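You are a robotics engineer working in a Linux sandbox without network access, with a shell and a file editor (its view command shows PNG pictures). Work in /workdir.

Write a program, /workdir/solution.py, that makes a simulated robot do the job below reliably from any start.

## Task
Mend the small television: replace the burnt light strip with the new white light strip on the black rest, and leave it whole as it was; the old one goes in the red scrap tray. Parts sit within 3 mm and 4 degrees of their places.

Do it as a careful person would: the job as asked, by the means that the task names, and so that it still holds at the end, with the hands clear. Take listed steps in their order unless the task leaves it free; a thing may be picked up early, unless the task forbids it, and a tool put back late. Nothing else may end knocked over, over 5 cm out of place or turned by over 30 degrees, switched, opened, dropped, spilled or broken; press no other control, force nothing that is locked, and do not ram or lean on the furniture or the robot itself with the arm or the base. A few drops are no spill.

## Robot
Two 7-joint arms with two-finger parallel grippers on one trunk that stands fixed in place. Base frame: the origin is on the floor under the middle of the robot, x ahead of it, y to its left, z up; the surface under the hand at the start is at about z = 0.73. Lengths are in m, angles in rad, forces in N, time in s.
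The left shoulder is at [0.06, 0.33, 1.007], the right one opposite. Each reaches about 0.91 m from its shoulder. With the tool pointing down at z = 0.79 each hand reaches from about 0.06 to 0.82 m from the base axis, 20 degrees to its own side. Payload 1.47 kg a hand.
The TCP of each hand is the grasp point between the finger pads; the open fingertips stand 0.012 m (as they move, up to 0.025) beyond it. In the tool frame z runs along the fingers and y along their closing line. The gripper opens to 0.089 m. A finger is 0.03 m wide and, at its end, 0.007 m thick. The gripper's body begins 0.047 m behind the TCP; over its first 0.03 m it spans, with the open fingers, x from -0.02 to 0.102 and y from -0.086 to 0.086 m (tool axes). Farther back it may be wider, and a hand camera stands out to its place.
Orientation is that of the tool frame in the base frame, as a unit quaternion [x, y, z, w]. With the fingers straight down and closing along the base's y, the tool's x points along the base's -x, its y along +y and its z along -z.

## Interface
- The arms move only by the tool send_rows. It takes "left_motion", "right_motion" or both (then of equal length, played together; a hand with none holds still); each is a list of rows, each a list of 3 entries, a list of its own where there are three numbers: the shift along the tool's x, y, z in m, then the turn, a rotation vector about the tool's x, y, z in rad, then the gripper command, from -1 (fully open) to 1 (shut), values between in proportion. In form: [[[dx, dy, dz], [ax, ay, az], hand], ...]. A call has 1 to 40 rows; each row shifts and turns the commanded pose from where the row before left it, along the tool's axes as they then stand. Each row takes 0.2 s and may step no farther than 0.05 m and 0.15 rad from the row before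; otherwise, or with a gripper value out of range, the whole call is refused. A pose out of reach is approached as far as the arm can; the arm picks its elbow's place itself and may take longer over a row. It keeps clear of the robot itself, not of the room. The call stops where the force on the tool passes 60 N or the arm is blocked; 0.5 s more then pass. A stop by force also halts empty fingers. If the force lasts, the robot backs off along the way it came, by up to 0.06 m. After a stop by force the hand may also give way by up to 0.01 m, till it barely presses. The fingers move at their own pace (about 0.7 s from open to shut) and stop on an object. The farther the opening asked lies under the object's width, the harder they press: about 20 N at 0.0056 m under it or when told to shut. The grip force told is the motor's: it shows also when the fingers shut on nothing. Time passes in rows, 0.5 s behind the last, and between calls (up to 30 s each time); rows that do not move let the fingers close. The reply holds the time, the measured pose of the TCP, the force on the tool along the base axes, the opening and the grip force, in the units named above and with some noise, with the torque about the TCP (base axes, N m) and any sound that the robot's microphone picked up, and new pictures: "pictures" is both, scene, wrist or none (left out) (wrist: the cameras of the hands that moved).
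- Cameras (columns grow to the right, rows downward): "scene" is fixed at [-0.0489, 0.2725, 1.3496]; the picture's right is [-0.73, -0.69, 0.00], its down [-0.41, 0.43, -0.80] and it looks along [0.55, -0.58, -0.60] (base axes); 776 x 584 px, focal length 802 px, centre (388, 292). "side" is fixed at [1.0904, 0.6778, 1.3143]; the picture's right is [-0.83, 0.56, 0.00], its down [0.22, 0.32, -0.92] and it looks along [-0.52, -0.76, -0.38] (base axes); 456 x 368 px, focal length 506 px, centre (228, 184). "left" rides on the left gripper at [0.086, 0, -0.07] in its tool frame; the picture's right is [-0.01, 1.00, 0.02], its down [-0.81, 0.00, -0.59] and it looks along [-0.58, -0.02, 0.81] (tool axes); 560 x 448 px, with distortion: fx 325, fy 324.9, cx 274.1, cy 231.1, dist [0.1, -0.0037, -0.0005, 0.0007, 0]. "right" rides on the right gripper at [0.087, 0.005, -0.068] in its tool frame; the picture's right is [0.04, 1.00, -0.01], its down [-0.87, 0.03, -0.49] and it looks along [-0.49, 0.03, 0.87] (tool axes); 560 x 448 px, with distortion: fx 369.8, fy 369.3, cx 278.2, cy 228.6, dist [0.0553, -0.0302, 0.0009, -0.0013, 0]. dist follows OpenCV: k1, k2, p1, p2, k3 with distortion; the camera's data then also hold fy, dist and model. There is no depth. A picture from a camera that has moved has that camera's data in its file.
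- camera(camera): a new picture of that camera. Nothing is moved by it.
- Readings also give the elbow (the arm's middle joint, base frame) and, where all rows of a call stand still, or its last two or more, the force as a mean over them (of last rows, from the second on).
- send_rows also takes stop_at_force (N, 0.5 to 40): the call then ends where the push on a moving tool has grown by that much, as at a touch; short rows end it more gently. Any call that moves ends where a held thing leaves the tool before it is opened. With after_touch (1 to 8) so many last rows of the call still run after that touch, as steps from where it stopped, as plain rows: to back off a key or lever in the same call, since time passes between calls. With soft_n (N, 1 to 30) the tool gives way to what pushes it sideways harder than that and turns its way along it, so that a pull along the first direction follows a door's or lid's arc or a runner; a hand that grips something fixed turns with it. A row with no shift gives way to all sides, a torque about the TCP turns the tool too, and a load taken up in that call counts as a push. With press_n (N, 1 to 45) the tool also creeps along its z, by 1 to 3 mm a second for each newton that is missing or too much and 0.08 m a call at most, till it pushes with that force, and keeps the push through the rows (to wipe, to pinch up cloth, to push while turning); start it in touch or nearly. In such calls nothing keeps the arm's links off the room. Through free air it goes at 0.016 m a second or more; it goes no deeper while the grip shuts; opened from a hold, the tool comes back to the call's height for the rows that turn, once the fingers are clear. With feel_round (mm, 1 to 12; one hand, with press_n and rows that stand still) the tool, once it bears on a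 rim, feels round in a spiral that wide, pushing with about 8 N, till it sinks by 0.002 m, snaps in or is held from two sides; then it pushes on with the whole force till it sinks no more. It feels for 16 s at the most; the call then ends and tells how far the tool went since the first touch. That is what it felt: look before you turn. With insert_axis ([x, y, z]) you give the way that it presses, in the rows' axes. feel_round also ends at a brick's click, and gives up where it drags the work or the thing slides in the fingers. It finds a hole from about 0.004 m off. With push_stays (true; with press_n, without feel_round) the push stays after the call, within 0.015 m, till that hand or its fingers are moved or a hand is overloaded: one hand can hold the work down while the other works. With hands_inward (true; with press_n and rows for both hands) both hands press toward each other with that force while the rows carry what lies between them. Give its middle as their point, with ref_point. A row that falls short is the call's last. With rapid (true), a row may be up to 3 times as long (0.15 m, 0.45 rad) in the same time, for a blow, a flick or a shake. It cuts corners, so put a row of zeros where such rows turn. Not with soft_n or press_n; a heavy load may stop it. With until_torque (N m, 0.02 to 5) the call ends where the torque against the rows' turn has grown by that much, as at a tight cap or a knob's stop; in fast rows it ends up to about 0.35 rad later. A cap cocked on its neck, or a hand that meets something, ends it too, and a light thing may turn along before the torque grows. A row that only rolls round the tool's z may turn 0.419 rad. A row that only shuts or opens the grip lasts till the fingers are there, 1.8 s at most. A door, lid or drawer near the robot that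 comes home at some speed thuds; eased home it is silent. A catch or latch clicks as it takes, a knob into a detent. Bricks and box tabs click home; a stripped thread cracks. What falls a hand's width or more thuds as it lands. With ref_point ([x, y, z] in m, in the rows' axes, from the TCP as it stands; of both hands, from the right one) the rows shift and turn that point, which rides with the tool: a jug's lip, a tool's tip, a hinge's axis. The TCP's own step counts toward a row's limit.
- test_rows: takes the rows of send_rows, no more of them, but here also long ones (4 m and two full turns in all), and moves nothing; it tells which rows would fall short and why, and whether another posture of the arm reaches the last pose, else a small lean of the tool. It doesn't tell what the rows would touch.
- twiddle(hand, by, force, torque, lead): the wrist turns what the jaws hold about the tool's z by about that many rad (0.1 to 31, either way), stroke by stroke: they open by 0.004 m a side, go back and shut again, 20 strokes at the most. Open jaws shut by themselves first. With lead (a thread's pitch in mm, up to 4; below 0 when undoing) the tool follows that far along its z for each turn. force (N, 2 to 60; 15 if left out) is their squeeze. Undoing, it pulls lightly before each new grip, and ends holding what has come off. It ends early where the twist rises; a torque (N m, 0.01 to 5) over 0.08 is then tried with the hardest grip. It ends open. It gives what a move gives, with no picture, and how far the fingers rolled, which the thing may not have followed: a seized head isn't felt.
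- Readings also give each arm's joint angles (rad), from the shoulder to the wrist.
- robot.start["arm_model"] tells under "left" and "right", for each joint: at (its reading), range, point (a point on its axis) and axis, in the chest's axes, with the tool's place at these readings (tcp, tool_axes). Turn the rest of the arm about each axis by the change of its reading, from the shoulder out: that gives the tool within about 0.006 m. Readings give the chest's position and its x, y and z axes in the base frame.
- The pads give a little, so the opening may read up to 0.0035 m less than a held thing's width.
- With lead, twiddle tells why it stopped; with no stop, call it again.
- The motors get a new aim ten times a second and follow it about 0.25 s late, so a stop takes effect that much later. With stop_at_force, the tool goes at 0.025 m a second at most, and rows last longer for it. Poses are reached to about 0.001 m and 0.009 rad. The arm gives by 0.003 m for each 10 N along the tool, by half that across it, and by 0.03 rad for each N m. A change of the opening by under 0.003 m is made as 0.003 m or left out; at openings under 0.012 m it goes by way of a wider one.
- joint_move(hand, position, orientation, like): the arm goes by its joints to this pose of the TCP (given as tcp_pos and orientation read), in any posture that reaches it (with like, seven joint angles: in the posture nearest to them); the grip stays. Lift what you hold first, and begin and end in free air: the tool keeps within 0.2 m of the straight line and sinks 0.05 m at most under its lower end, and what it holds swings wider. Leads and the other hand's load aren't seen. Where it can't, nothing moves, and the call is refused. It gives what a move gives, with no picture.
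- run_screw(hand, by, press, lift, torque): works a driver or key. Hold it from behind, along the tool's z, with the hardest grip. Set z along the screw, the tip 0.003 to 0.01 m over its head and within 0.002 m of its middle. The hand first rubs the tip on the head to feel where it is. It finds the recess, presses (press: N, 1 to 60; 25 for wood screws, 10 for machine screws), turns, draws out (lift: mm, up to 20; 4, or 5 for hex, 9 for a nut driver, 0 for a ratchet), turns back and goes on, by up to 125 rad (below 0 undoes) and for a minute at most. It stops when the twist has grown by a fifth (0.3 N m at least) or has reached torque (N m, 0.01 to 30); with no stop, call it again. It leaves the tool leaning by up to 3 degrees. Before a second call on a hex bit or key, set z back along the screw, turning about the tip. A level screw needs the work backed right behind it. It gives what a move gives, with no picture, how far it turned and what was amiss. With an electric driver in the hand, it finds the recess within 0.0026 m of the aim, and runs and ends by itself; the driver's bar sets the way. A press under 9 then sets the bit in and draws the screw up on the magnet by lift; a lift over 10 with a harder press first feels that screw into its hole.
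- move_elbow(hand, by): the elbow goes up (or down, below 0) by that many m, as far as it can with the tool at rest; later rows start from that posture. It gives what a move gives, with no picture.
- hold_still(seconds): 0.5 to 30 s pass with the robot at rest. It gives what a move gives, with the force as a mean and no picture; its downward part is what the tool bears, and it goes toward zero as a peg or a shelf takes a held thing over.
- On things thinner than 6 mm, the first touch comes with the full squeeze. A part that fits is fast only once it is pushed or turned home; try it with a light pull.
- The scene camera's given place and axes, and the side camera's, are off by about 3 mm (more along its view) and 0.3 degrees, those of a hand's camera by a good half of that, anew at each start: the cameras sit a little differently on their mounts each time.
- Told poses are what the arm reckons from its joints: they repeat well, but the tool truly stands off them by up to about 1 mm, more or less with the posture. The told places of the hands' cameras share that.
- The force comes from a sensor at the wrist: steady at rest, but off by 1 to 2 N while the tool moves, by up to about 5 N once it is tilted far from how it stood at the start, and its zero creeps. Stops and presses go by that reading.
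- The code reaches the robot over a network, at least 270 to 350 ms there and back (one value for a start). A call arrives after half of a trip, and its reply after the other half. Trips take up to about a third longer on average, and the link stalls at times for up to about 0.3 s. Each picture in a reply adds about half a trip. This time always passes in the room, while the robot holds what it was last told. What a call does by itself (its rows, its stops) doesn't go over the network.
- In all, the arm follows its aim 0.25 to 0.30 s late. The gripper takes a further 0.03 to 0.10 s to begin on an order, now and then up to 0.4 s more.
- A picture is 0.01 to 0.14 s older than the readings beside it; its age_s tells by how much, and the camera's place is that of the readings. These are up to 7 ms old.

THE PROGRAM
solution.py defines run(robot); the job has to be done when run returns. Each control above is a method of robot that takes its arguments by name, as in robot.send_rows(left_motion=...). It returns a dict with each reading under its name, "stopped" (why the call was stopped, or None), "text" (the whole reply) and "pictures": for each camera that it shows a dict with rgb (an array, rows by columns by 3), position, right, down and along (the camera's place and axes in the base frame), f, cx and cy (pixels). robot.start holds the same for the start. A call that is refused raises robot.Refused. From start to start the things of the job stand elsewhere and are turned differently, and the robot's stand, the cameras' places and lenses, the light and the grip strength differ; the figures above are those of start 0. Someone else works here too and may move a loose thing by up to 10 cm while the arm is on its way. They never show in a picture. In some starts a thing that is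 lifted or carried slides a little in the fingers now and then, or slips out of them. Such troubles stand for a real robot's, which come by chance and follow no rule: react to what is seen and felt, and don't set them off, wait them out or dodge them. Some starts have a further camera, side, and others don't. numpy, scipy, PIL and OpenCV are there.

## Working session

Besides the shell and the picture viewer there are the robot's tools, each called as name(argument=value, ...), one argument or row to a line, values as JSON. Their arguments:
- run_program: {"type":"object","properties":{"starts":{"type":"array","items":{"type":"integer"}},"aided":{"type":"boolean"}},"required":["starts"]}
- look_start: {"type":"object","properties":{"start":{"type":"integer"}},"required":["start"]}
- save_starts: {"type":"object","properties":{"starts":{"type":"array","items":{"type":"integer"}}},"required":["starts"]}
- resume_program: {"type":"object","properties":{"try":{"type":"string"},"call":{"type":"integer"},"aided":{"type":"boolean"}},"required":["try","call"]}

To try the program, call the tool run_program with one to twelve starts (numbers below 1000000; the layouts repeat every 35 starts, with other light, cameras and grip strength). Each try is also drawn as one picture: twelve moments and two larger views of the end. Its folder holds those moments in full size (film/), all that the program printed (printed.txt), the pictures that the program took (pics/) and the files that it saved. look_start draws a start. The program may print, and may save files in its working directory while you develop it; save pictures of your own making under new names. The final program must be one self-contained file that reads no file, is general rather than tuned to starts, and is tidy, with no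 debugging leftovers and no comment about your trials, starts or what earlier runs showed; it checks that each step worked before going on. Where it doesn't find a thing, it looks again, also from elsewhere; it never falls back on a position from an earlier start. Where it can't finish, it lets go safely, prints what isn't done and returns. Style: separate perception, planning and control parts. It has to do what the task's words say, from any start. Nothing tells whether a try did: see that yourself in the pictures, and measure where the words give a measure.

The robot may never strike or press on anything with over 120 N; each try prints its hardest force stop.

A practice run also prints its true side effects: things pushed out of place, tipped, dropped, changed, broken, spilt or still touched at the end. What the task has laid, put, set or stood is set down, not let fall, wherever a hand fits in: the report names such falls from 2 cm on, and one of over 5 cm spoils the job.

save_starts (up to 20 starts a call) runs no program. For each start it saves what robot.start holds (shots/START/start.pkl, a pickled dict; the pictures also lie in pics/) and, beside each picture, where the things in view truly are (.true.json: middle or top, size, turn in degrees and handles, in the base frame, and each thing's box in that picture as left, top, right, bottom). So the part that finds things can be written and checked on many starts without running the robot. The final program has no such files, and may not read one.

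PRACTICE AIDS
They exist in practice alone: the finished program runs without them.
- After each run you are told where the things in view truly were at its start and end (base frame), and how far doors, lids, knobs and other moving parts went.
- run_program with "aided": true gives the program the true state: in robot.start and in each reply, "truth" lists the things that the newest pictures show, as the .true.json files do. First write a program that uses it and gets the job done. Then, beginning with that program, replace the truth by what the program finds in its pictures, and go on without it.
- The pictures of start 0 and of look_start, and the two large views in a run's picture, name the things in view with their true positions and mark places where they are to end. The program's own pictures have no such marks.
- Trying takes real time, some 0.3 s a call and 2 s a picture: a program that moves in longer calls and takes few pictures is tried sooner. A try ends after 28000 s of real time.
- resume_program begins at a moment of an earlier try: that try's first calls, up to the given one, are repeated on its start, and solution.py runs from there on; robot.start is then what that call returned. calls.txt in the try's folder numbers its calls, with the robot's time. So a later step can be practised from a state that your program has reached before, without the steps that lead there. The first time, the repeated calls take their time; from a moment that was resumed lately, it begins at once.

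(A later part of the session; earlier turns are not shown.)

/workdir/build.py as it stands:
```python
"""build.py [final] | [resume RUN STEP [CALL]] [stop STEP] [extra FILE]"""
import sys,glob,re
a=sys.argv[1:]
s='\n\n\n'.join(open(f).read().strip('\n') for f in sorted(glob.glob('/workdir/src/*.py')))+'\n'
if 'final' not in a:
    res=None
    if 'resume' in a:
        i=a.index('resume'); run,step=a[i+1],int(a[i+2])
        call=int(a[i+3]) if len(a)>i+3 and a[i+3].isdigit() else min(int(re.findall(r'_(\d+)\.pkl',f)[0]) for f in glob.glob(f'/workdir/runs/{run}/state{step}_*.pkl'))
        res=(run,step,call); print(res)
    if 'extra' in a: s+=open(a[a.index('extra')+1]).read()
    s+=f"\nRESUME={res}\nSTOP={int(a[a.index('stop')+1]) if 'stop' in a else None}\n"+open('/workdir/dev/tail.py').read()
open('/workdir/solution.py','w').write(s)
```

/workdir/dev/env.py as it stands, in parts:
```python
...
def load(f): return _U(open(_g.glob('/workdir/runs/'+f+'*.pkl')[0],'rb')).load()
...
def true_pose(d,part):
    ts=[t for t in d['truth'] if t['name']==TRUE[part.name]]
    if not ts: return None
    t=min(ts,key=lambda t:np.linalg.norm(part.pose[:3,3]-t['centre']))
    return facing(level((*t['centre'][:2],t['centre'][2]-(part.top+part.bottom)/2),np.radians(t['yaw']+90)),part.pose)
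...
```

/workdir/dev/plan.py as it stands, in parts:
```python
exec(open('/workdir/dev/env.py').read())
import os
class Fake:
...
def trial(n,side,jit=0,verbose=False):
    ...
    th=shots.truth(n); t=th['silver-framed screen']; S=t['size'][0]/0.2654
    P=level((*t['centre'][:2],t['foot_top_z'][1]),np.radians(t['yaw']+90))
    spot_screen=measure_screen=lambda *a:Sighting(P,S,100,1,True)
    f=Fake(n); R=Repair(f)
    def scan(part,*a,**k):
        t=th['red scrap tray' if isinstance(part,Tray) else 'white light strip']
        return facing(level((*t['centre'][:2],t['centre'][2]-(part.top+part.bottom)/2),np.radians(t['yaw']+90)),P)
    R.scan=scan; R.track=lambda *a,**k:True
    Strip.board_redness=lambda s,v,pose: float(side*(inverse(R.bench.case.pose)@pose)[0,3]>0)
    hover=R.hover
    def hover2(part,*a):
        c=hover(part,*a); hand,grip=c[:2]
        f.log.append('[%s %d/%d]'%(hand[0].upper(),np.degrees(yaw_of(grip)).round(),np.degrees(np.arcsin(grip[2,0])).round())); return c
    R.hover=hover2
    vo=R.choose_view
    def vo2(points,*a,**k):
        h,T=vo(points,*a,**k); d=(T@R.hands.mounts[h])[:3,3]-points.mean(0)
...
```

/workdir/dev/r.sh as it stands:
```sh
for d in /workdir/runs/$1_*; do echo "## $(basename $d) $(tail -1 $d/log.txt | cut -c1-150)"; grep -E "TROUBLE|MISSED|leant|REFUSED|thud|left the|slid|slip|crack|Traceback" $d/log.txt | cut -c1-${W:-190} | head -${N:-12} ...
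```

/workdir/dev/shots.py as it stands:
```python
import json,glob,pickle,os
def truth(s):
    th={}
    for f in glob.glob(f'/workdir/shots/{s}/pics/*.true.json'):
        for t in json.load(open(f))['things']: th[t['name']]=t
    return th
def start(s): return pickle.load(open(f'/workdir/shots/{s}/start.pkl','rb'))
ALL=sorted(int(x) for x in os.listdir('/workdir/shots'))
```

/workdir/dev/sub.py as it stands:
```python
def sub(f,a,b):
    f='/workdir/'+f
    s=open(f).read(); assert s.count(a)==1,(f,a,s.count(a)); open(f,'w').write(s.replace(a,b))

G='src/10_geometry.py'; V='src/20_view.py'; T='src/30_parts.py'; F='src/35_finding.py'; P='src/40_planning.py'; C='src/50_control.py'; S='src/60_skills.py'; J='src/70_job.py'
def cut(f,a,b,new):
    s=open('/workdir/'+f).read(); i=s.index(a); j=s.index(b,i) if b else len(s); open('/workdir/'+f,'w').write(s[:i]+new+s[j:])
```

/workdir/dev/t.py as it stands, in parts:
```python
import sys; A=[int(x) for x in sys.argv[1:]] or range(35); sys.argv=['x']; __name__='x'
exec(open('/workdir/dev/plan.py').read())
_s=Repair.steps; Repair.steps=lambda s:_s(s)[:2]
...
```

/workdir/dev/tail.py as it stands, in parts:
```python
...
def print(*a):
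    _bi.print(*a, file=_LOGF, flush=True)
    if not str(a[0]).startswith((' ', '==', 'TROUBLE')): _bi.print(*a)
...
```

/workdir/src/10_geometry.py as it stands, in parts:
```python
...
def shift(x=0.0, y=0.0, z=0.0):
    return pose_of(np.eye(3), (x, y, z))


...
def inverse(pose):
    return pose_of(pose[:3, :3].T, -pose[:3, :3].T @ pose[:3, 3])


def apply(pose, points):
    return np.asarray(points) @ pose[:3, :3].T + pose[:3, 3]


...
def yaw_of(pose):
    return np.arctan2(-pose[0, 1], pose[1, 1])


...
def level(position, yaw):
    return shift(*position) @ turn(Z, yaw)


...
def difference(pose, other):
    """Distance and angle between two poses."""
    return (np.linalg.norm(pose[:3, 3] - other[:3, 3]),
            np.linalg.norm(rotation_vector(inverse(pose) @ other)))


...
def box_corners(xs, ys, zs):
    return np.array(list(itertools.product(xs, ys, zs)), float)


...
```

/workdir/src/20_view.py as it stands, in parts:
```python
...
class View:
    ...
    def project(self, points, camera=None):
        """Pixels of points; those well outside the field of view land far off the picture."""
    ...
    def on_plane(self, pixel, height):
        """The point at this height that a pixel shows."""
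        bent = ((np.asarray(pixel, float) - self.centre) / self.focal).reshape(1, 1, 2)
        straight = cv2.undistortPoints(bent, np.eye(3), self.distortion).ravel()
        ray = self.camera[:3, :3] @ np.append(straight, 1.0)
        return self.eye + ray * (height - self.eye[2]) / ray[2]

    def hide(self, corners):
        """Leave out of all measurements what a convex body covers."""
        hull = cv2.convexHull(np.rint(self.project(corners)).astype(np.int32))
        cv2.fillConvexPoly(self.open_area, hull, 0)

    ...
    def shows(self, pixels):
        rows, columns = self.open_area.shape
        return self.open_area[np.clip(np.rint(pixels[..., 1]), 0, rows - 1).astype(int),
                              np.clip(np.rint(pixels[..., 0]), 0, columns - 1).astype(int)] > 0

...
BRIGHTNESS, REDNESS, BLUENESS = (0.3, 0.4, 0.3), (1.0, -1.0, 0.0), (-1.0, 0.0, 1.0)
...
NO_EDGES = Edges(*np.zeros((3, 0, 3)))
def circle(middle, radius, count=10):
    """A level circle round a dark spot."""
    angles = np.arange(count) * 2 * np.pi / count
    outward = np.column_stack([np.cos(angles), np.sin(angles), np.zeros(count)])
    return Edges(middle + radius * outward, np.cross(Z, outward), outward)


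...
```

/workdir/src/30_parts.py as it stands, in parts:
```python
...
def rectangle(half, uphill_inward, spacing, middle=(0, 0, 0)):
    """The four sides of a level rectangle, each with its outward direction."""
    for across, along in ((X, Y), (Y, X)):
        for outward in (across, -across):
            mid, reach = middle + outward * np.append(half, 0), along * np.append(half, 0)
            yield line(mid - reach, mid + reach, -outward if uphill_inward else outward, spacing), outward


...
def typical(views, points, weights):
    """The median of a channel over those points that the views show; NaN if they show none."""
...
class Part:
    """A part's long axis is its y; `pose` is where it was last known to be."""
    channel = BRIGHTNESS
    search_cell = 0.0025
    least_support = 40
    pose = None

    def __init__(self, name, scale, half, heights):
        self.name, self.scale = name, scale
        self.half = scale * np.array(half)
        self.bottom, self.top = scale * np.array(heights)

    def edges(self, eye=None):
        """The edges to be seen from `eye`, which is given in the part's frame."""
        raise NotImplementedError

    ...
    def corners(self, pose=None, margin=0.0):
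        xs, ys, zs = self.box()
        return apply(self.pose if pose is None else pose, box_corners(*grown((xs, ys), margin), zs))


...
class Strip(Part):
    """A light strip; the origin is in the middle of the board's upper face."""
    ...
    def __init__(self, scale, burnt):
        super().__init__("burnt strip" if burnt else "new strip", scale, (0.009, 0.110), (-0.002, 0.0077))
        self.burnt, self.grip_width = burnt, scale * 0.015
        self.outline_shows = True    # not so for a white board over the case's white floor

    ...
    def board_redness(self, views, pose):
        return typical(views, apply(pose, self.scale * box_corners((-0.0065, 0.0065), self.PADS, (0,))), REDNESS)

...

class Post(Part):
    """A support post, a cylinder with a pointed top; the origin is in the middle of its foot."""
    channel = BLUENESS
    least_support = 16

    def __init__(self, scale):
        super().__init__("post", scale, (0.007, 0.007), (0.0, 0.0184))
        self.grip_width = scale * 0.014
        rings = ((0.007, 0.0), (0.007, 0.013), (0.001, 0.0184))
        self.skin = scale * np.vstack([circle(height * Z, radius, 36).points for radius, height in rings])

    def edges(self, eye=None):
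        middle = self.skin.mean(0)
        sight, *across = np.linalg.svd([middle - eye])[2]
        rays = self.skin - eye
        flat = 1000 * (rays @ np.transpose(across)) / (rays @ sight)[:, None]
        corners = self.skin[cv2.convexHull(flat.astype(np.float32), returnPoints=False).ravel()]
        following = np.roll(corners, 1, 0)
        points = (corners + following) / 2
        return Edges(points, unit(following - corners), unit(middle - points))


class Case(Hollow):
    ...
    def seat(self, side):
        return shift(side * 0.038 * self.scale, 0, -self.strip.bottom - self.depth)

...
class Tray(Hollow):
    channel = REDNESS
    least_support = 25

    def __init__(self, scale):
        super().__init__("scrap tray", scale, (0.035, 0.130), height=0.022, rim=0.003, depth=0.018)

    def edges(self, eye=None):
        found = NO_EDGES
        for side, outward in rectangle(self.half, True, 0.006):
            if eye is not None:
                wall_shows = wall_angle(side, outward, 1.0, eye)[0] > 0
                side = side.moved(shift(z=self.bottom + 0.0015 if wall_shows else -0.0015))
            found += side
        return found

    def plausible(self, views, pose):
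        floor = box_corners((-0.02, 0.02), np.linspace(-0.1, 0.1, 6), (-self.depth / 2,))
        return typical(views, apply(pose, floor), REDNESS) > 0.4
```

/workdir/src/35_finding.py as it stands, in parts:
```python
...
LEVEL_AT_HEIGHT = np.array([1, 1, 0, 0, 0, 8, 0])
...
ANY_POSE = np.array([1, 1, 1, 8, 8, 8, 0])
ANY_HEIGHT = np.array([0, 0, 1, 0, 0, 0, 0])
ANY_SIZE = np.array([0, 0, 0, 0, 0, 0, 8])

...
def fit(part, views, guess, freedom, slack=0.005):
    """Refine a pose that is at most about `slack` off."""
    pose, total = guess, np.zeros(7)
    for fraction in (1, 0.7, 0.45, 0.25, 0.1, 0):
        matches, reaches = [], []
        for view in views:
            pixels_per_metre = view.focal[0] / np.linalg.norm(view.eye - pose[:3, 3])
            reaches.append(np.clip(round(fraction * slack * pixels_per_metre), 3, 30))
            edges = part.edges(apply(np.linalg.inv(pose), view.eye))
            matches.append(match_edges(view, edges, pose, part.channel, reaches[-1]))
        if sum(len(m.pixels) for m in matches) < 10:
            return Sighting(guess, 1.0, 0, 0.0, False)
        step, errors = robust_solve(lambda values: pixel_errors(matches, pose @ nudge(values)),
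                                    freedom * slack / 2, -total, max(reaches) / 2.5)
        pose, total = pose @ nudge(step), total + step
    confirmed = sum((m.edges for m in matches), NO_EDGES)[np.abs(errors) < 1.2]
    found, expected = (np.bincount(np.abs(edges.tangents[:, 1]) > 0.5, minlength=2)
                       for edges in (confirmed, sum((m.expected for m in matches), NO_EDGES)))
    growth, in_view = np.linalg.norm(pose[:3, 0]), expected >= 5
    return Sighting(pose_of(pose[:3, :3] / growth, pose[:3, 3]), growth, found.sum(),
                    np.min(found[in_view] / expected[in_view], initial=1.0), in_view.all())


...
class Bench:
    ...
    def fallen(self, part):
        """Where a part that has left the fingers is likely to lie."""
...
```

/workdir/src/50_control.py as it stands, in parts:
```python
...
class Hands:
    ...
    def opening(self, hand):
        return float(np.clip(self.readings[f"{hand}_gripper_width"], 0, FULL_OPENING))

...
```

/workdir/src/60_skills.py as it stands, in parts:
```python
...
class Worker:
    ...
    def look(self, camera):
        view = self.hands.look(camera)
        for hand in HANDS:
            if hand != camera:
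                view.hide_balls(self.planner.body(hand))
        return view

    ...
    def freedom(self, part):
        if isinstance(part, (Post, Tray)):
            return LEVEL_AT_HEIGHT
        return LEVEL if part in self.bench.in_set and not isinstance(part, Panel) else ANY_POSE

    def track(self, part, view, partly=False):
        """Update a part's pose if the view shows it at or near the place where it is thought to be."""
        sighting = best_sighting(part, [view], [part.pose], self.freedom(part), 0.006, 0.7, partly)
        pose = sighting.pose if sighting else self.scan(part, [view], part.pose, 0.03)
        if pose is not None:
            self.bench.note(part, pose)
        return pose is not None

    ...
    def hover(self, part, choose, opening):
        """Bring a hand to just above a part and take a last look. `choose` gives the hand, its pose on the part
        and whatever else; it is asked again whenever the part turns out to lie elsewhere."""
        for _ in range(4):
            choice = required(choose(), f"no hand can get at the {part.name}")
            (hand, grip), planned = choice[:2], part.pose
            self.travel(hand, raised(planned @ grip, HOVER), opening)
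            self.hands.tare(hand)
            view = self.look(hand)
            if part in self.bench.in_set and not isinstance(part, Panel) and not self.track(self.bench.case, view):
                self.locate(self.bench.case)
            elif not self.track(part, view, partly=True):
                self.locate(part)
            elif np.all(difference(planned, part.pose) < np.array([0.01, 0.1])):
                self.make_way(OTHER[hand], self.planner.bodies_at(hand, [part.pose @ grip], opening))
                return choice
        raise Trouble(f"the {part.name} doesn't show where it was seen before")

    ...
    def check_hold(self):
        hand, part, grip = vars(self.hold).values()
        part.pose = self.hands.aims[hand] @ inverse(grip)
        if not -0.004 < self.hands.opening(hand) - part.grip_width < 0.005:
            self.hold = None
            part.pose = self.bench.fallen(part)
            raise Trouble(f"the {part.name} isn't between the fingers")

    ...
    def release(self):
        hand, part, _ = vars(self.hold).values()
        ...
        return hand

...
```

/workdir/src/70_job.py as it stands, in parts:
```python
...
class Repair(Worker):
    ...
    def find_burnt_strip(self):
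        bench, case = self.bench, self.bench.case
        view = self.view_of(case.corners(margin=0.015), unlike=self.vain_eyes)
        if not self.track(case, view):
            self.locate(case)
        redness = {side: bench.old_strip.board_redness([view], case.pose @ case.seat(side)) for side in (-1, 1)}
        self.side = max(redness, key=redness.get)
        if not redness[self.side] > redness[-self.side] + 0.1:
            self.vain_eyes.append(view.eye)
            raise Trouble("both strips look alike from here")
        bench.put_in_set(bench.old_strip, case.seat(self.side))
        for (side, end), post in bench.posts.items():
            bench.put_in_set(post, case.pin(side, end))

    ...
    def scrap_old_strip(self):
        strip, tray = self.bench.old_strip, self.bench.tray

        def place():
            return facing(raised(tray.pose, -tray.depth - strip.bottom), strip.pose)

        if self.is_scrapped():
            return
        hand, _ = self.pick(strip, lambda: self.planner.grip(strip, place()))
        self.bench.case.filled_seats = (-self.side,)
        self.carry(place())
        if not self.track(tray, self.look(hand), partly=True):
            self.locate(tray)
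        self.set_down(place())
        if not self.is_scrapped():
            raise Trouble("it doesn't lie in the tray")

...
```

View /tmp/a.png

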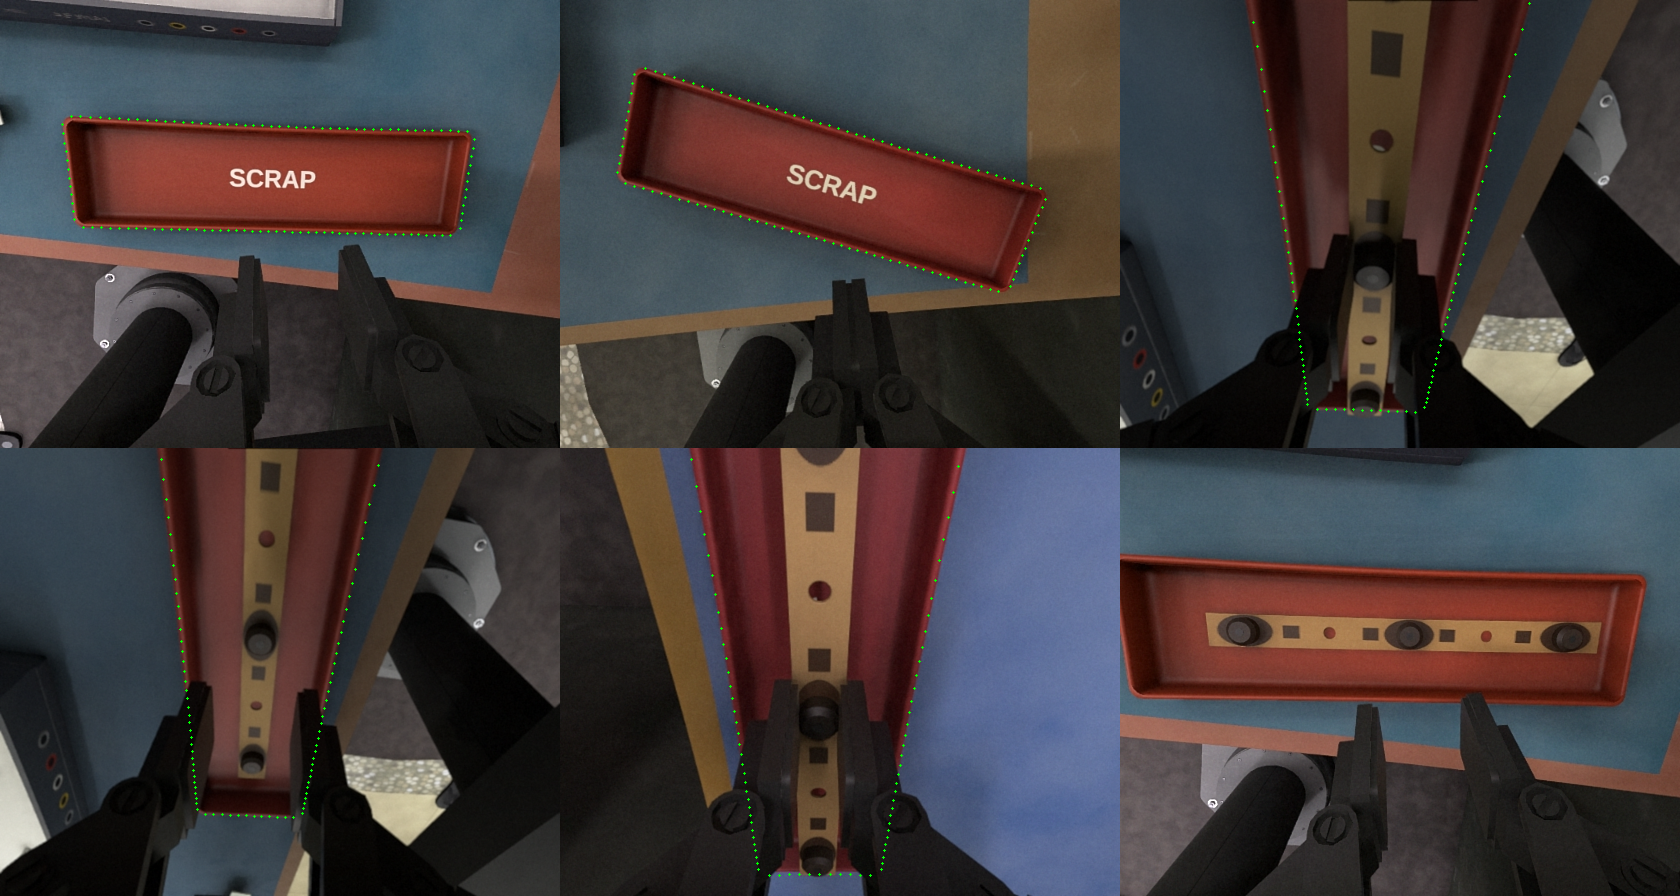

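```bash
cd /workdir && cat > /tmp/e.py <<'EOF'
exec(open('/workdir/dev/sub.py').read())
sub(T,'''    least_support = 40
    pose = None
''','''    least_support = 40
    edge_tolerance = 0.0003
    pose = None
''')
sub(T,'''    least_support = 25
''','''    least_support = 25
    edge_tolerance = 0.0013    # its rim is round
''')
sub(F,'''    confirmed = sum((m.edges for m in matches), NO_EDGES)[np.abs(errors) < 1.2]
''','''    confirmed = sum((m.edges for m in matches), NO_EDGES)[np.abs(errors) < max(1.2, part.edge_tolerance * pixels_per_metre)]
''')
cut(T,'''        self.outline_shows = True ''','class Post','''        self.outline_shows = not burnt    # the white board's does, until it is over the case's white floor

    def pads(self):
        size, spots = self.scale * np.array([0.00355, 0.00448]), self.scale * np.array(self.PADS)
        return sum((side for y in spots for side, _ in rectangle(size, False, 0.0025, y * Y)), NO_EDGES)

    def edges(self, eye=None):
        found, lenses = self.pads(), self.scale * np.array(self.LENSES)
        if not self.burnt:
            found = sum((circle(y * Y + self.top * Z, 0.00195 * self.scale) for y in lenses), found)
        elif eye is None:    # the soot round the lenses is good enough for a search
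            found = sum((circle(y * Y, 0.0085 * self.scale) for y in lenses), found)
        if self.outline_shows:
            outline = sum((side for side, _ in rectangle(self.half, True, 0.004)), NO_EDGES)
            found += outline[np.abs(outline.points[:, 1:2] - lenses).min(1) > 0.012]
        return found

    def shade(self, views, pose, channel, xs=(-0.0065, 0.0065), ys=PADS, z=0.0):
        """A channel's value at these spots; by default that of the bare board."""
        return typical(views, apply(pose, self.scale * box_corners(xs, ys, (z,))), channel)

    def plausible(self, views, pose):
        shade = functools.partial(self.shade, views, pose)
        if not self.burnt:
            return shade(REDNESS, (0,)) > shade(REDNESS) + 0.05
        pale_lens = any(shade(BRIGHTNESS, (-0.003, 0.003), (y,), 0.003) > shade(BRIGHTNESS) - 0.2 for y in self.LENSES)
        return shade(BLUENESS) < -0.25 and not pale_lens


''')
sub(J,"bench.old_strip.board_redness([view], case.pose @ case.seat(side))","bench.old_strip.shade([view], case.pose @ case.seat(side), REDNESS)")
sub(S,'''        if not -0.004 < self.hands.opening(hand) - part.grip_width < 0.005:
            self.hold = None
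            part.pose = self.bench.fallen(part)
''','''        if not -0.004 < self.hands.opening(hand) - part.grip_width < 0.005:
            part.pose = self.bench.fallen(part)
            self.release()
''')
sub(S,'''        if isinstance(part, (Post, Tray)):
            return LEVEL_AT_HEIGHT
''','''        if isinstance(part, (Post, Tray)):
            return LEVEL_AT_HEIGHT + ANY_SIZE * isinstance(part, Tray)
''')
sub(F,"ANY_HEIGHT = np.array([0, 0, 1, 0, 0, 0, 0])\n","")
sub(J,'''        if not self.track(tray, self.look(hand), partly=True):
''','''        view = self.look(hand)
        view.hide(strip.corners(margin=0.003))
        if not self.track(tray, view, partly=True):
''')
sub('dev/plan.py',"Strip.board_redness=lambda s,v,pose:","Strip.shade=lambda s,v,pose,c:")
EOF
python /tmp/e.py; grep -n ANY_HEIGHT src/*; cat > /tmp/x.py <<'EOF'
exec(open('/workdir/dev/env.py').read())
import glob,re,collections
C=collections.Counter()
for st in sys.argv[1:]:
    R=load('033_start%s/state7_'%st); b=R.bench
    b.old_strip=Strip(b.case.scale,True); b.old_strip.pose=b.tray.pose
    n0=min(int(re.findall(r'_(\d+)\.pkl',f)[0]) for f in glob.glob('/workdir/runs/033_start%s/state7_*'%st))
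    for f in sorted(glob.glob('/workdir/runs/033_start%s/v*.pkl'%st))[::2]:
        n=int(f[-7:-4])
        if n<n0: continue
        d=load(f[14:-4]); v=d['view']
        for p in (b.tray,b.old_strip):
            T=true_pose(d,p); keep=p.pose
            if T is not None and v.shows(v.project(apply(T,p.edges().points))).mean()>0.6:
                p.pose=T@shift(0.003,-0.003,0.001); ok=R.track(p,v,True); e=difference(p.pose,T)[0]
                C[p.name,'track',ok and e<0.006]+=1
                if not ok or e>0.006: print(st,n,p.name,'track',ok,round(e,4),[round(float(x),2) for x in ((p.shade([v],T,BLUENESS),p.shade([v],T,BRIGHTNESS),*[p.shade([v],T,BRIGHTNESS,(-.003,.003),(y,),.003) for y in p.LENSES]) if p is b.old_strip else ())],fit(p,[v],T,R.freedom(p)).share)
                vis=True
            else: vis=False
            p.pose=keep
            c=v.on_plane((280,190),b.table); near=level((*c[:2],b.table-p.bottom+(0.004 if p is b.old_strip else 0)),yaw_of(b.case.pose))
            q=R.scan(p,[v],near,0.2,0.45)
            r='none' if q is None else 'ok' if T is not None and difference(q,T)[0]<0.015 else 'FALSE'
            C[p.name,'scan',vis,r]+=1
            if r=='FALSE' or vis and r=='none': print(st,n,p.name,'scan',r,None if q is None or T is None else (inverse(T)@q)[:3,3])
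for k in sorted(C,key=str): print(k,C[k])
EOF
export OMP_NUM_THREADS=1; python /tmp/x.py 1 2 > /tmp/o1 2>&1 & python /tmp/x.py 3 4 > /tmp/o2 2>&1; wait; cat /tmp/o1 /tmp/o2
```

```text
1 95 burnt strip scan FALSE [-0.1932 -0.0655  0.0124]
1 135 burnt strip scan FALSE [ 0.2201 -0.3374 -0.0066]
1 153 burnt strip scan FALSE [0.0241 0.0051 0.0221]
1 192 burnt strip scan FALSE [ 0.1917 -0.3287  0.0021]
1 252 burnt strip scan FALSE [ 0.191  -0.3184  0.0176]
2 92 burnt strip scan FALSE [-0.1148 -0.4251 -0.0105]
2 96 burnt strip scan FALSE [-0.1133 -0.4219 -0.0103]
2 101 burnt strip scan FALSE [-0.0621 -0.2182  0.0141]
2 107 burnt strip scan FALSE [-0.0829 -0.2785 -0.0091]
2 119 burnt strip scan FALSE [-0.0807 -0.2692 -0.015 ]
2 123 burnt strip scan FALSE [-0.1043 -0.4038  0.0172]
2 138 burnt strip scan FALSE [-0.0643  0.0144 -0.0042]
2 217 burnt strip scan FALSE [-0.0064 -0.1393  0.0249]
2 228 burnt strip scan FALSE [-0.1485  0.0187  0.026 ]
2 292 burnt strip scan FALSE [-0.164   0.1245  0.0001]
('burnt strip', 'scan', False, 'FALSE') 15
('burnt strip', 'scan', False, 'none') 33
('burnt strip', 'scan', False, 'ok') 3
('burnt strip', 'scan', True, 'ok') 36
('burnt strip', 'track', np.True_) 36
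('scrap tray', 'scan', False, 'none') 29
('scrap tray', 'scan', False, 'ok') 12
('scrap tray', 'scan', True, 'ok') 46
('scrap tray', 'track', np.True_) 46
3 100 burnt strip scan FALSE [-0.1187 -0.1992 -0.0071]
3 112 burnt strip scan FALSE [ 0.0317  0.1077 -0.0052]
3 181 burnt strip scan FALSE [ 0.2    -0.262   0.0286]
3 210 burnt strip scan none None
3 243 burnt strip scan none None
3 276 burnt strip scan none None
4 169 burnt strip scan none None
4 224 burnt strip scan none None
('burnt strip', 'scan', False, 'FALSE') 3
('burnt strip', 'scan', False, 'none') 22
('burnt strip', 'scan', False, 'ok') 1
('burnt strip', 'scan', True, 'none') 5
('burnt strip', 'scan', True, 'ok') 37
('burnt strip', 'track', np.True_) 42
('scrap tray', 'scan', False, 'none') 25
('scrap tray', 'scan', False, 'ok') 11
('scrap tray', 'scan', True, 'ok') 32
('scrap tray', 'track', np.True_) 32
```

```bash
cd /workdir && cat > /tmp/e.py <<'EOF'
exec(open('/workdir/dev/sub.py').read())
cut(T,'''        pale_lens = any(''','class Post','''        spots = [shade(BRIGHTNESS, (-0.001, 0.001), (y,), 0.003 * (y in self.LENSES)) for y in self.PADS + self.LENSES]
        darker = shade(BRIGHTNESS) - np.array(spots)
        return shade(BLUENESS) < -0.25 and np.sum(darker > 0.15) >= 4 + 2 * np.sum(darker <= 0.15)


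''')
EOF
python /tmp/e.py; export OMP_NUM_THREADS=1; python /tmp/x.py 1 2 > /tmp/o1 2>&1 & python /tmp/x.py 3 4 > /tmp/o2 2>&1; wait; cat /tmp/o1 /tmp/o2; for s in 1 2 3 4; do sed -n '1,/step 7 /p' runs/033_start$s/log.txt | grep -E "MISSED|TROUBLE|leant|heard" | cut -c1-170; echo; done
```

```text
1 87 burnt strip scan FALSE None
1 91 burnt strip scan FALSE None
1 95 burnt strip scan FALSE [-0.1792 -0.0613 -0.011 ]
1 104 burnt strip track False 0.0044 [-0.56, 4.59, nan, 3.74, 4.07] 1.0
1 104 burnt strip scan none None
1 135 burnt strip scan FALSE [ 0.2201 -0.3374 -0.0066]
1 153 burnt strip scan FALSE [0.0241 0.0051 0.0221]
1 192 burnt strip scan FALSE [ 0.1917 -0.3287  0.0021]
1 252 burnt strip scan FALSE [ 0.191  -0.3184  0.0176]
2 92 burnt strip scan FALSE [-0.0953 -0.3461 -0.0072]
2 96 burnt strip scan FALSE [-0.0972 -0.3519 -0.0115]
2 101 burnt strip scan FALSE [-0.0942 -0.335  -0.0137]
2 107 burnt strip scan FALSE [-0.0829 -0.2785 -0.0091]
2 115 burnt strip scan FALSE [-0.0826 -0.28   -0.0143]
2 119 burnt strip scan FALSE [-0.0807 -0.2692 -0.015 ]
2 123 burnt strip scan FALSE [-0.0811 -0.2795 -0.0053]
2 138 burnt strip scan FALSE [-0.0638 -0.0178 -0.0053]
2 143 burnt strip scan FALSE [-0.0946 -0.0658 -0.0004]
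2 176 burnt strip scan FALSE [0.0402 0.0249 0.0262]
2 217 burnt strip scan FALSE [-0.0485 -0.1649  0.023 ]
2 228 burnt strip scan FALSE [-0.1425  0.003   0.0267]
2 252 burnt strip scan FALSE [-0.0087  0.8249 -0.0003]
2 267 burnt strip scan FALSE [-0.1643  0.1253  0.0008]
2 292 burnt strip scan FALSE [-0.164   0.1245  0.0001]
('burnt strip', 'scan', False, 'FALSE') 22
('burnt strip', 'scan', False, 'none') 27
('burnt strip', 'scan', False, 'ok') 2
('burnt strip', 'scan', True, 'none') 1
('burnt strip', 'scan', True, 'ok') 35
('burnt strip', 'track', False) 1
('burnt strip', 'track', np.True_) 35
('scrap tray', 'scan', False, 'none') 29
('scrap tray', 'scan', False, 'ok') 12
('scrap tray', 'scan', True, 'ok') 46
('scrap tray', 'track', np.True_) 46
3 100 burnt strip scan FALSE [-0.1187 -0.1992 -0.0071]
3 112 burnt strip scan FALSE [ 0.0305  0.038  -0.0321]
3 181 burnt strip scan FALSE [ 0.2    -0.262   0.0286]
3 210 burnt strip scan FALSE [0.0343 0.0367 0.001 ]
3 243 burnt strip scan FALSE [ 0.0292 -0.0497  0.0299]
3 276 burnt strip scan FALSE [ 0.0292 -0.0506  0.029 ]
4 94 burnt strip scan FALSE None
4 169 burnt strip scan none None
4 224 burnt strip scan none None
('burnt strip', 'scan', False, 'FALSE') 4
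('burnt strip', 'scan', False, 'none') 22
('burnt strip', 'scan', True, 'FALSE') 3
('burnt strip', 'scan', True, 'none') 2
('burnt strip', 'scan', True, 'ok') 37
('burnt strip', 'track', np.True_) 42
('scrap tray', 'scan', False, 'none') 25
('scrap tray', 'scan', False, 'ok') 11
('scrap tray', 'scan', True, 'ok') 32
('scrap tray', 'track', np.True_) 32
     MISSED scrap tray [ 0.4544 -0.3551  0.7556] [-7.5 -0.   0. ] size 1.0527 n184 0.56 moved [ 2.6 -1.8  0. ] ERR [ 2.4 -0.1 -3. ] -0.5
  19 send_ l7 t47 p[0.5923, -0.116, 0.7718] F[-0.44, 0.75, -0.13] w0.0000 q3=0.10 q7=-0.48 ['heard: pop']
  66 send_ r15 t154 p[0.6852, -0.2441, 0.7819] F[0.38, 0.7, 2.64] w0.0147 q3=0.04 q7=-1.26 ['heard: pop']
  78 send_ r15 t178 p[0.6721, -0.3371, 0.7806] F[0.3, 0.0, 2.46] w0.0147 q3=0.05 q7=-1.41 ['heard: pop']

  27 send_ l5 t66 p[0.5518, -0.0336, 0.8224] F[2.17, 9.61, -2.99] w0.0143 q3=0.01 q7=2.02 ['heard: pop']
  70 send_ l15 t166 p[0.6124, 0.1124, 0.7776] F[-0.46, -0.03, 0.17] w0.0143 q3=-0.14 q7=1.70 ['heard: pop']
  82 send_ l15 t190 p[0.5972, 0.0192, 0.7774] F[0.06, 0.34, 0.25] w0.0143 q3=-0.13 q7=1.87 ['heard: pop']

     MISSED screen [0.5972 0.0178 0.79  ] [8.2 0.  0. ] size 0.9853 n97 0.54 moved [-2.1  3.4  0. ] 
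     MISSED screen [0.738  0.2299 0.79  ] [13.1 -0.   0. ] size 0.9092 n122 0.51 moved [-4.  -2.1 -0. ] 
     MISSED new strip [0.6746 0.0153 0.7887] [  7.6 -11.   -1. ] size 1.0707 n212 0.20 moved [ -56.5 -153.1   45. ] ERR [ 320.2 -212.5   47.7] 7.6
  25 send_ l5 t65 p[0.4929, 0.179, 0.759] F[-1.92, 9.41, -0.7] w0.0000 q3=0.14 q7=-1.02 ['heard: pop']
  76 send_ r15 t180 p[0.5391, 0.0715, 0.7769] F[0.3, -0.68, 1.28] w0.0148 q3=-0.00 q7=2.12 ['heard: pop']
  90 send_ r15 t212 p[0.5539, -0.0241, 0.7777] F[-0.15, 0.02, -0.01] w0.0152 q3=-0.03 q7=1.97 ['heard: pop']

  25 send_ l5 t62 p[0.502, -0.0281, 0.8067] F[-0.54, 6.65, -1.69] w0.0127 q3=0.01 q7=2.39 ['heard: pop']
  71 send_ l15 t162 p[0.5796, 0.1273, 0.7691] F[0.35, 0.64, 2.68] w0.0133 q3=-0.02 q7=2.13 ['heard: pop']
  83 send_ l15 t185 p[0.5959, 0.0439, 0.7694] F[0.24, 0.91, 2.75] w0.0133 q3=-0.03 q7=2.24 ['heard: pop']
```

```bash
cd /workdir && cat > /tmp/e.py <<'EOF'
exec(open('/workdir/dev/sub.py').read())
cut(T,'''        if not self.burnt:
            return shade(REDNESS''','class Post','''        pads_are_copper = shade(REDNESS, (0,)) > shade(REDNESS) + 0.05
        if not self.burnt:
            return pads_are_copper
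        spots = [shade(BRIGHTNESS, (-0.0025, 0.0025), (y,), 0.003 * (y in self.LENSES)) for y in self.PADS + self.LENSES]
        darker = shade(BRIGHTNESS, (0,), (-0.055, -0.034, 0.034, 0.055)) - np.array(spots)
        return not pads_are_copper and shade(BLUENESS) < -0.2 and np.sum(darker > 0.15) >= 3 + 2 * np.sum(darker <= 0.15)


''')
EOF
python /tmp/e.py; export OMP_NUM_THREADS=1; python /tmp/x.py 1 2 > /tmp/o1 2>&1 & python /tmp/x.py 3 4 > /tmp/o2 2>&1; wait; cat /tmp/o1 /tmp/o2 | grep -v tray; python build.py
```

```text
1 95 burnt strip scan FALSE [-0.1995  0.0053  0.019 ]
1 104 burnt strip track False 0.0044 [-0.56, 4.59, nan, 3.74, 4.07] 1.0
1 104 burnt strip scan none None
2 176 burnt strip scan FALSE [0.0373 0.0287 0.0239]
('burnt strip', 'scan', False, 'FALSE') 2
('burnt strip', 'scan', False, 'none') 46
('burnt strip', 'scan', False, 'ok') 3
('burnt strip', 'scan', True, 'none') 1
('burnt strip', 'scan', True, 'ok') 35
('burnt strip', 'track', False) 1
('burnt strip', 'track', np.True_) 35
3 210 burnt strip scan FALSE [ 0.0598 -0.2625  0.0037]
3 243 burnt strip scan none None
3 276 burnt strip scan none None
4 169 burnt strip scan none None
4 224 burnt strip scan none None
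('burnt strip', 'scan', False, 'none') 25
('burnt strip', 'scan', False, 'ok') 1
('burnt strip', 'scan', True, 'FALSE') 1
('burnt strip', 'scan', True, 'none') 4
('burnt strip', 'scan', True, 'ok') 37
('burnt strip', 'track', np.True_) 42
```

run_program(
  starts=[1,5,6,7],
  aided=true,
)

```text
start 1: the program ran to its end; ended at 677 s after 346 calls; force stops 0; side effects: none; picture: runs/034_start1/film.png
truly, at the start (base frame, m): small television case middle [0.639, -0.284, 0.755], turned -98.0 degrees; white light strip middle [0.512, -0.067, 0.752], turned 91.0 degrees; silver-framed screen middle [0.639, -0.284, 0.784], turned -98.0 degrees; scrap top [0.452, -0.355, 0.739], turned -97.0 degrees; red scrap tray middle [0.452, -0.355, 0.747], turned -97.0 degrees; black rest middle [0.507, -0.081, 0.741], turned -95.0 degrees
truly, at the end (base frame, m): small television case middle [0.645, -0.284, 0.755], turned -96.0 degrees; white light strip middle [0.685, -0.288, 0.753], turned 84.0 degrees; silver-framed screen middle [0.645, -0.284, 0.784], turned -96.0 degrees; burnt light strip middle [0.453, -0.357, 0.744], turned -98.0 degrees; scrap top [0.452, -0.355, 0.739], turned -97.0 degrees; black rest middle [0.507, -0.081, 0.741], turned -95.0 degrees; backlight leaflet middle [0.924, -0.242, 0.86], turned -105.0 degrees; red scrap tray middle [0.452, -0.355, 0.747], turned -97.0 degrees
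Couldn't press on the first post: it doesn't click.
Couldn't press on the first post: it doesn't click.
Couldn't press on the first post: it doesn't click.
Couldn't press on the first post: it doesn't click.
END call 346 t677 cpu 26

start 5: the program ran to its end; ended at 497 s after 230 calls; force stops 0; side effects: none; picture: runs/034_start5/film.png
truly, at the start (base frame, m): small television case middle [0.576, -0.046, 0.745], turned -103.0 degrees; white light strip middle [0.402, 0.085, 0.742], turned -121.0 degrees; silver-framed screen middle [0.576, -0.046, 0.774], turned -103.0 degrees; scrap top [0.338, -0.249, 0.73], turned -102.0 degrees; black rest middle [0.399, 0.061, 0.732], turned -106.0 degrees; red scrap tray middle [0.338, -0.249, 0.737], turned -102.0 degrees; backlight leaflet middle [0.822, -0.012, 0.85], turned -99.0 degrees
truly, at the end (base frame, m): small television case middle [0.575, -0.048, 0.745], turned -103.0 degrees; white light strip middle [0.399, 0.081, 0.74], turned -121.0 degrees; white light strip middle [0.537, -0.04, 0.743], turned -102.0 degrees; white diffuser panel middle [0.661, 0.26, 0.765], turned -102.0 degrees; silver-framed screen middle [0.662, 0.26, 0.741], turned -102.0 degrees; blue support post middle [0.593, 0.033, 0.748], turned -103.0 degrees; blue support post middle [0.558, -0.13, 0.748], turned -102.0 degrees; blue support post middle [0.547, 0.006, 0.75], turned -103.0 degrees; blue support post middle [0.527, -0.085, 0.75], turned -103.0 degrees; burnt light strip middle [0.339, -0.249, 0.735], turned -101.0 degrees; scrap top [0.338, -0.249, 0.73], turned -102.0 degrees; red scrap tray middle [0.338, -0.249, 0.737], turned -102.0 degrees; red valve middle [0.709, 0.429, 0.762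], turned -127.0 degrees; black rest middle [0.4, 0.061, 0.732], turned -106.0 degrees; tall glass valve middle [0.833, 0.398, 0.785], turned -130.0 degrees
Couldn't take off the screen: its catch still holds.
Couldn't fit the new strip: the case isn't where it was.
Couldn't fit the new strip: the case isn't where it was.
Couldn't fit the new strip: the case isn't where it was.
Couldn't fit the new strip: the case isn't where it was.
Couldn't fit the new strip: the case isn't where it was.
Not done: fit the new strip; press on the first post; press on the second post; put back the diffuser; put back the screen; click the screen home
END call 230 t497 cpu 37

start 6: the program ran to its end; ended at 359 s after 159 calls; force stops 0; side effects: none; picture: runs/034_start6/film.png
truly, at the start (base frame, m): small television case middle [0.487, 0.049, 0.742], turned -89.0 degrees; white light strip middle [0.334, 0.058, 0.738], turned -94.0 degrees; silver-framed screen middle [0.487, 0.049, 0.77], turned -89.0 degrees; scrap top [0.323, -0.28, 0.726], turned -101.0 degrees; black rest middle [0.334, 0.058, 0.728], turned -94.0 degrees; red scrap tray middle [0.323, -0.28, 0.733], turned -101.0 degrees; backlight leaflet middle [0.707, -0.035, 0.849], turned -86.0 degrees
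truly, at the end (base frame, m): small television case middle [0.477, 0.056, 0.742], turned -76.0 degrees; white light strip middle [0.515, 0.066, 0.739], turned -76.0 degrees; white light strip middle [0.439, 0.047, 0.739], turned -76.0 degrees; white diffuser panel middle [0.516, -0.272, 0.761], turned -89.0 degrees; silver-framed screen middle [0.516, -0.27, 0.737], turned -89.0 degrees; blue support post middle [0.504, 0.111, 0.746], turned -76.0 degrees; blue support post middle [0.526, 0.02, 0.746], turned -76.0 degrees; blue support post middle [0.427, 0.092, 0.746], turned -77.0 degrees; blue support post middle [0.49, -0.033, 0.744], turned -89.0 degrees; burnt light strip middle [0.324, -0.281, 0.731], turned -100.0 degrees; scrap top [0.323, -0.28, 0.726], turned -101.0 degrees; black rest middle [0.334, 0.058, 0.728], turned -94.0 degrees; backlight leaflet middle [0.707, -0.035, 0.849], turned -86.0 degrees; red scrap tray middle [0.323, -0.28, 0.733], turned -101.0 degrees
Couldn't press on the second post: no hand can get at the post.
Couldn't press on the second post: no hand can get at the post.
Couldn't press on the second post: no hand can get at the post.
Couldn't press on the second post: no hand can get at the post.
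Couldn't press on the second post: no hand can get at the post.
Not done: press on the second post; put back the diffuser; put back the screen; click the screen home
END call 159 t359 cpu 47

start 7: the program ran to its end; ended at 422 s after 217 calls; force stops 0; side effects: none; picture: runs/034_start7/film.png
truly, at the start (base frame, m): small television case middle [0.563, -0.136, 0.755], turned -101.0 degrees; white light strip middle [0.402, -0.053, 0.753], turned -86.0 degrees; silver-framed screen middle [0.563, -0.136, 0.782], turned -101.0 degrees; scrap top [0.362, -0.305, 0.741], turned -99.0 degrees; black rest middle [0.402, -0.053, 0.742], turned -86.0 degrees; red scrap tray middle [0.362, -0.305, 0.748], turned -99.0 degrees; backlight leaflet middle [0.799, -0.122, 0.867], turned -98.0 degrees
truly, at the end (base frame, m): small television case middle [0.57, -0.135, 0.755], turned -102.0 degrees; white light strip middle [0.607, -0.143, 0.753], turned -102.0 degrees; silver-framed screen middle [0.57, -0.135, 0.782], turned -102.0 degrees; burnt light strip middle [0.362, -0.302, 0.745], turned -99.0 degrees; scrap top [0.362, -0.305, 0.741], turned -99.0 degrees; red valve middle [0.706, 0.362, 0.773], turned -110.0 degrees; tall glass valve middle [0.785, 0.274, 0.79], turned -140.0 degrees; black metal valve middle [0.719, 0.435, 0.771], turned -15.0 degrees; black rest middle [0.402, -0.053, 0.742], turned -86.0 degrees; backlight leaflet middle [0.799, -0.122, 0.867], turned -98.0 degrees; bulbous glass valve middle [0.905, 0.452, 0.79], turned -88.0 degrees; red scrap tray middle [0.362, -0.305, 0.748], turned -99.0 degrees
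END call 217 t422 cpu 35
```

```bash
cd /workdir && N=10 sh dev/r.sh 034
```

```text
## 034_start1 END call 346 t677 cpu 26
     MISSED scrap tray [ 0.4545 -0.3546  0.7554] [-7.5 -0.   0. ] size 1.0473 n184 0.55 moved [ 2.8 -1.4  0. ] ERR [ 2.5  0.4 -3.2] -0.5
TROUBLE press on the first post -> it doesn't click
TROUBLE press on the first post -> it doesn't click
TROUBLE press on the first post -> it doesn't click
TROUBLE press on the first post -> it doesn't click
scr 35.1, scr 2.3, dif 2.5, pos -0.4, pos -0.8, bur 1.3, new 0.1, pos 6.2, pos -1.4, pos 5.6, pos -1.1, pos 4.8, pos -0.9, pos 5.7, pos -0.4, pos 5.8, pos 5.6, dif 0.3, scr 1.3, 
## 034_start5 END call 230 t497 cpu 37
     MISSED screen [ 0.5813 -0.064   0.79  ] [-12.9   0.   -0. ] size 0.9229 n51 0.54 moved [-0.6  4.   0. ] 
TROUBLE take off the screen -> its catch still holds
     MISSED case [ 0.574  -0.0476  0.7641] [-12.4  -0.   -0. ] size 1.0407 n37 1.00 moved [-0.4  0.3 -0.3] ERR [-1.   0.4 -0.7] 0.6
     MISSED case [ 0.5605 -0.0388  0.7608] [-96.6   0.    0. ] size 1.0407 n20 0.29 moved [ 9.9  0.8 -3.6] ERR [-14.5   9.2  -4. ] -83.6
TROUBLE fit the new strip -> the case isn't where it was
     MISSED case [ 0.5741 -0.0474  0.764 ] [-12.4  -0.   -0. ] size 1.0407 n38 1.00 moved [ 0.1  0.4 -0. ] ERR [-0.9  0.6 -0.7] 0.6
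     MISSED case [ 0.5699 -0.0353  0.7526] [-97.1   0.    0. ] size 1.0407 n19 0.21 moved [ 18.1   6.5 -11.5] ERR [ -5.1  12.7 -12.2] -84.1
TROUBLE fit the new strip -> the case isn't where it was
     MISSED case [ 0.5741 -0.0475  0.7642] [-12.4  -0.   -0. ] size 1.0407 n35 1.00 moved [0.1 0.3 0.1] ERR [-0.9  0.5 -0.6] 0.6
     MISSED case [ 0.5612 -0.0362  0.7615] [-97.7  -0.    0. ] size 1.0407 n24 0.25 moved [ 8.5  1.7 -2.6] ERR [-13.8  11.8  -3.3] -84.7
scr 33.1, scr 33.4, scr 33.7, scr 1.9, dif 2.1, pos 0.4, pos -0.3, bur 2.8, new -0.5, new -0.9, new -0.2, new -0.0, new 0.1, 
## 034_start6 END call 159 t359 cpu 47
     MISSED case [0.4881 0.0447 0.763 ] [ 2. -0.  0.] size 1.0370 n40 0.22 moved [ 0.1 -4.4  1.3] ERR [ 11.1 -10.3   1.3] -12.0
TROUBLE press on the second post -> no hand can get at the post
TROUBLE press on the second post -> no hand can get at the post
TROUBLE press on the second post -> no hand can get at the post
TROUBLE press on the second post -> no hand can get at the post
TROUBLE press on the second post -> no hand can get at the post
scr 32.1, scr -0.3, dif -0.6, pos 0.4, pos 0.3, bur 0.6, new -0.1, pos 4.7, 
## 034_start7 END call 217 t422 cpu 35
scr 33.9, scr 4.1, dif 3.5, pos -0.4, pos -1.1, bur 2.9, new 0.7, pos 3.8, pos 5.4, dif 0.8, scr 1.1, 
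```

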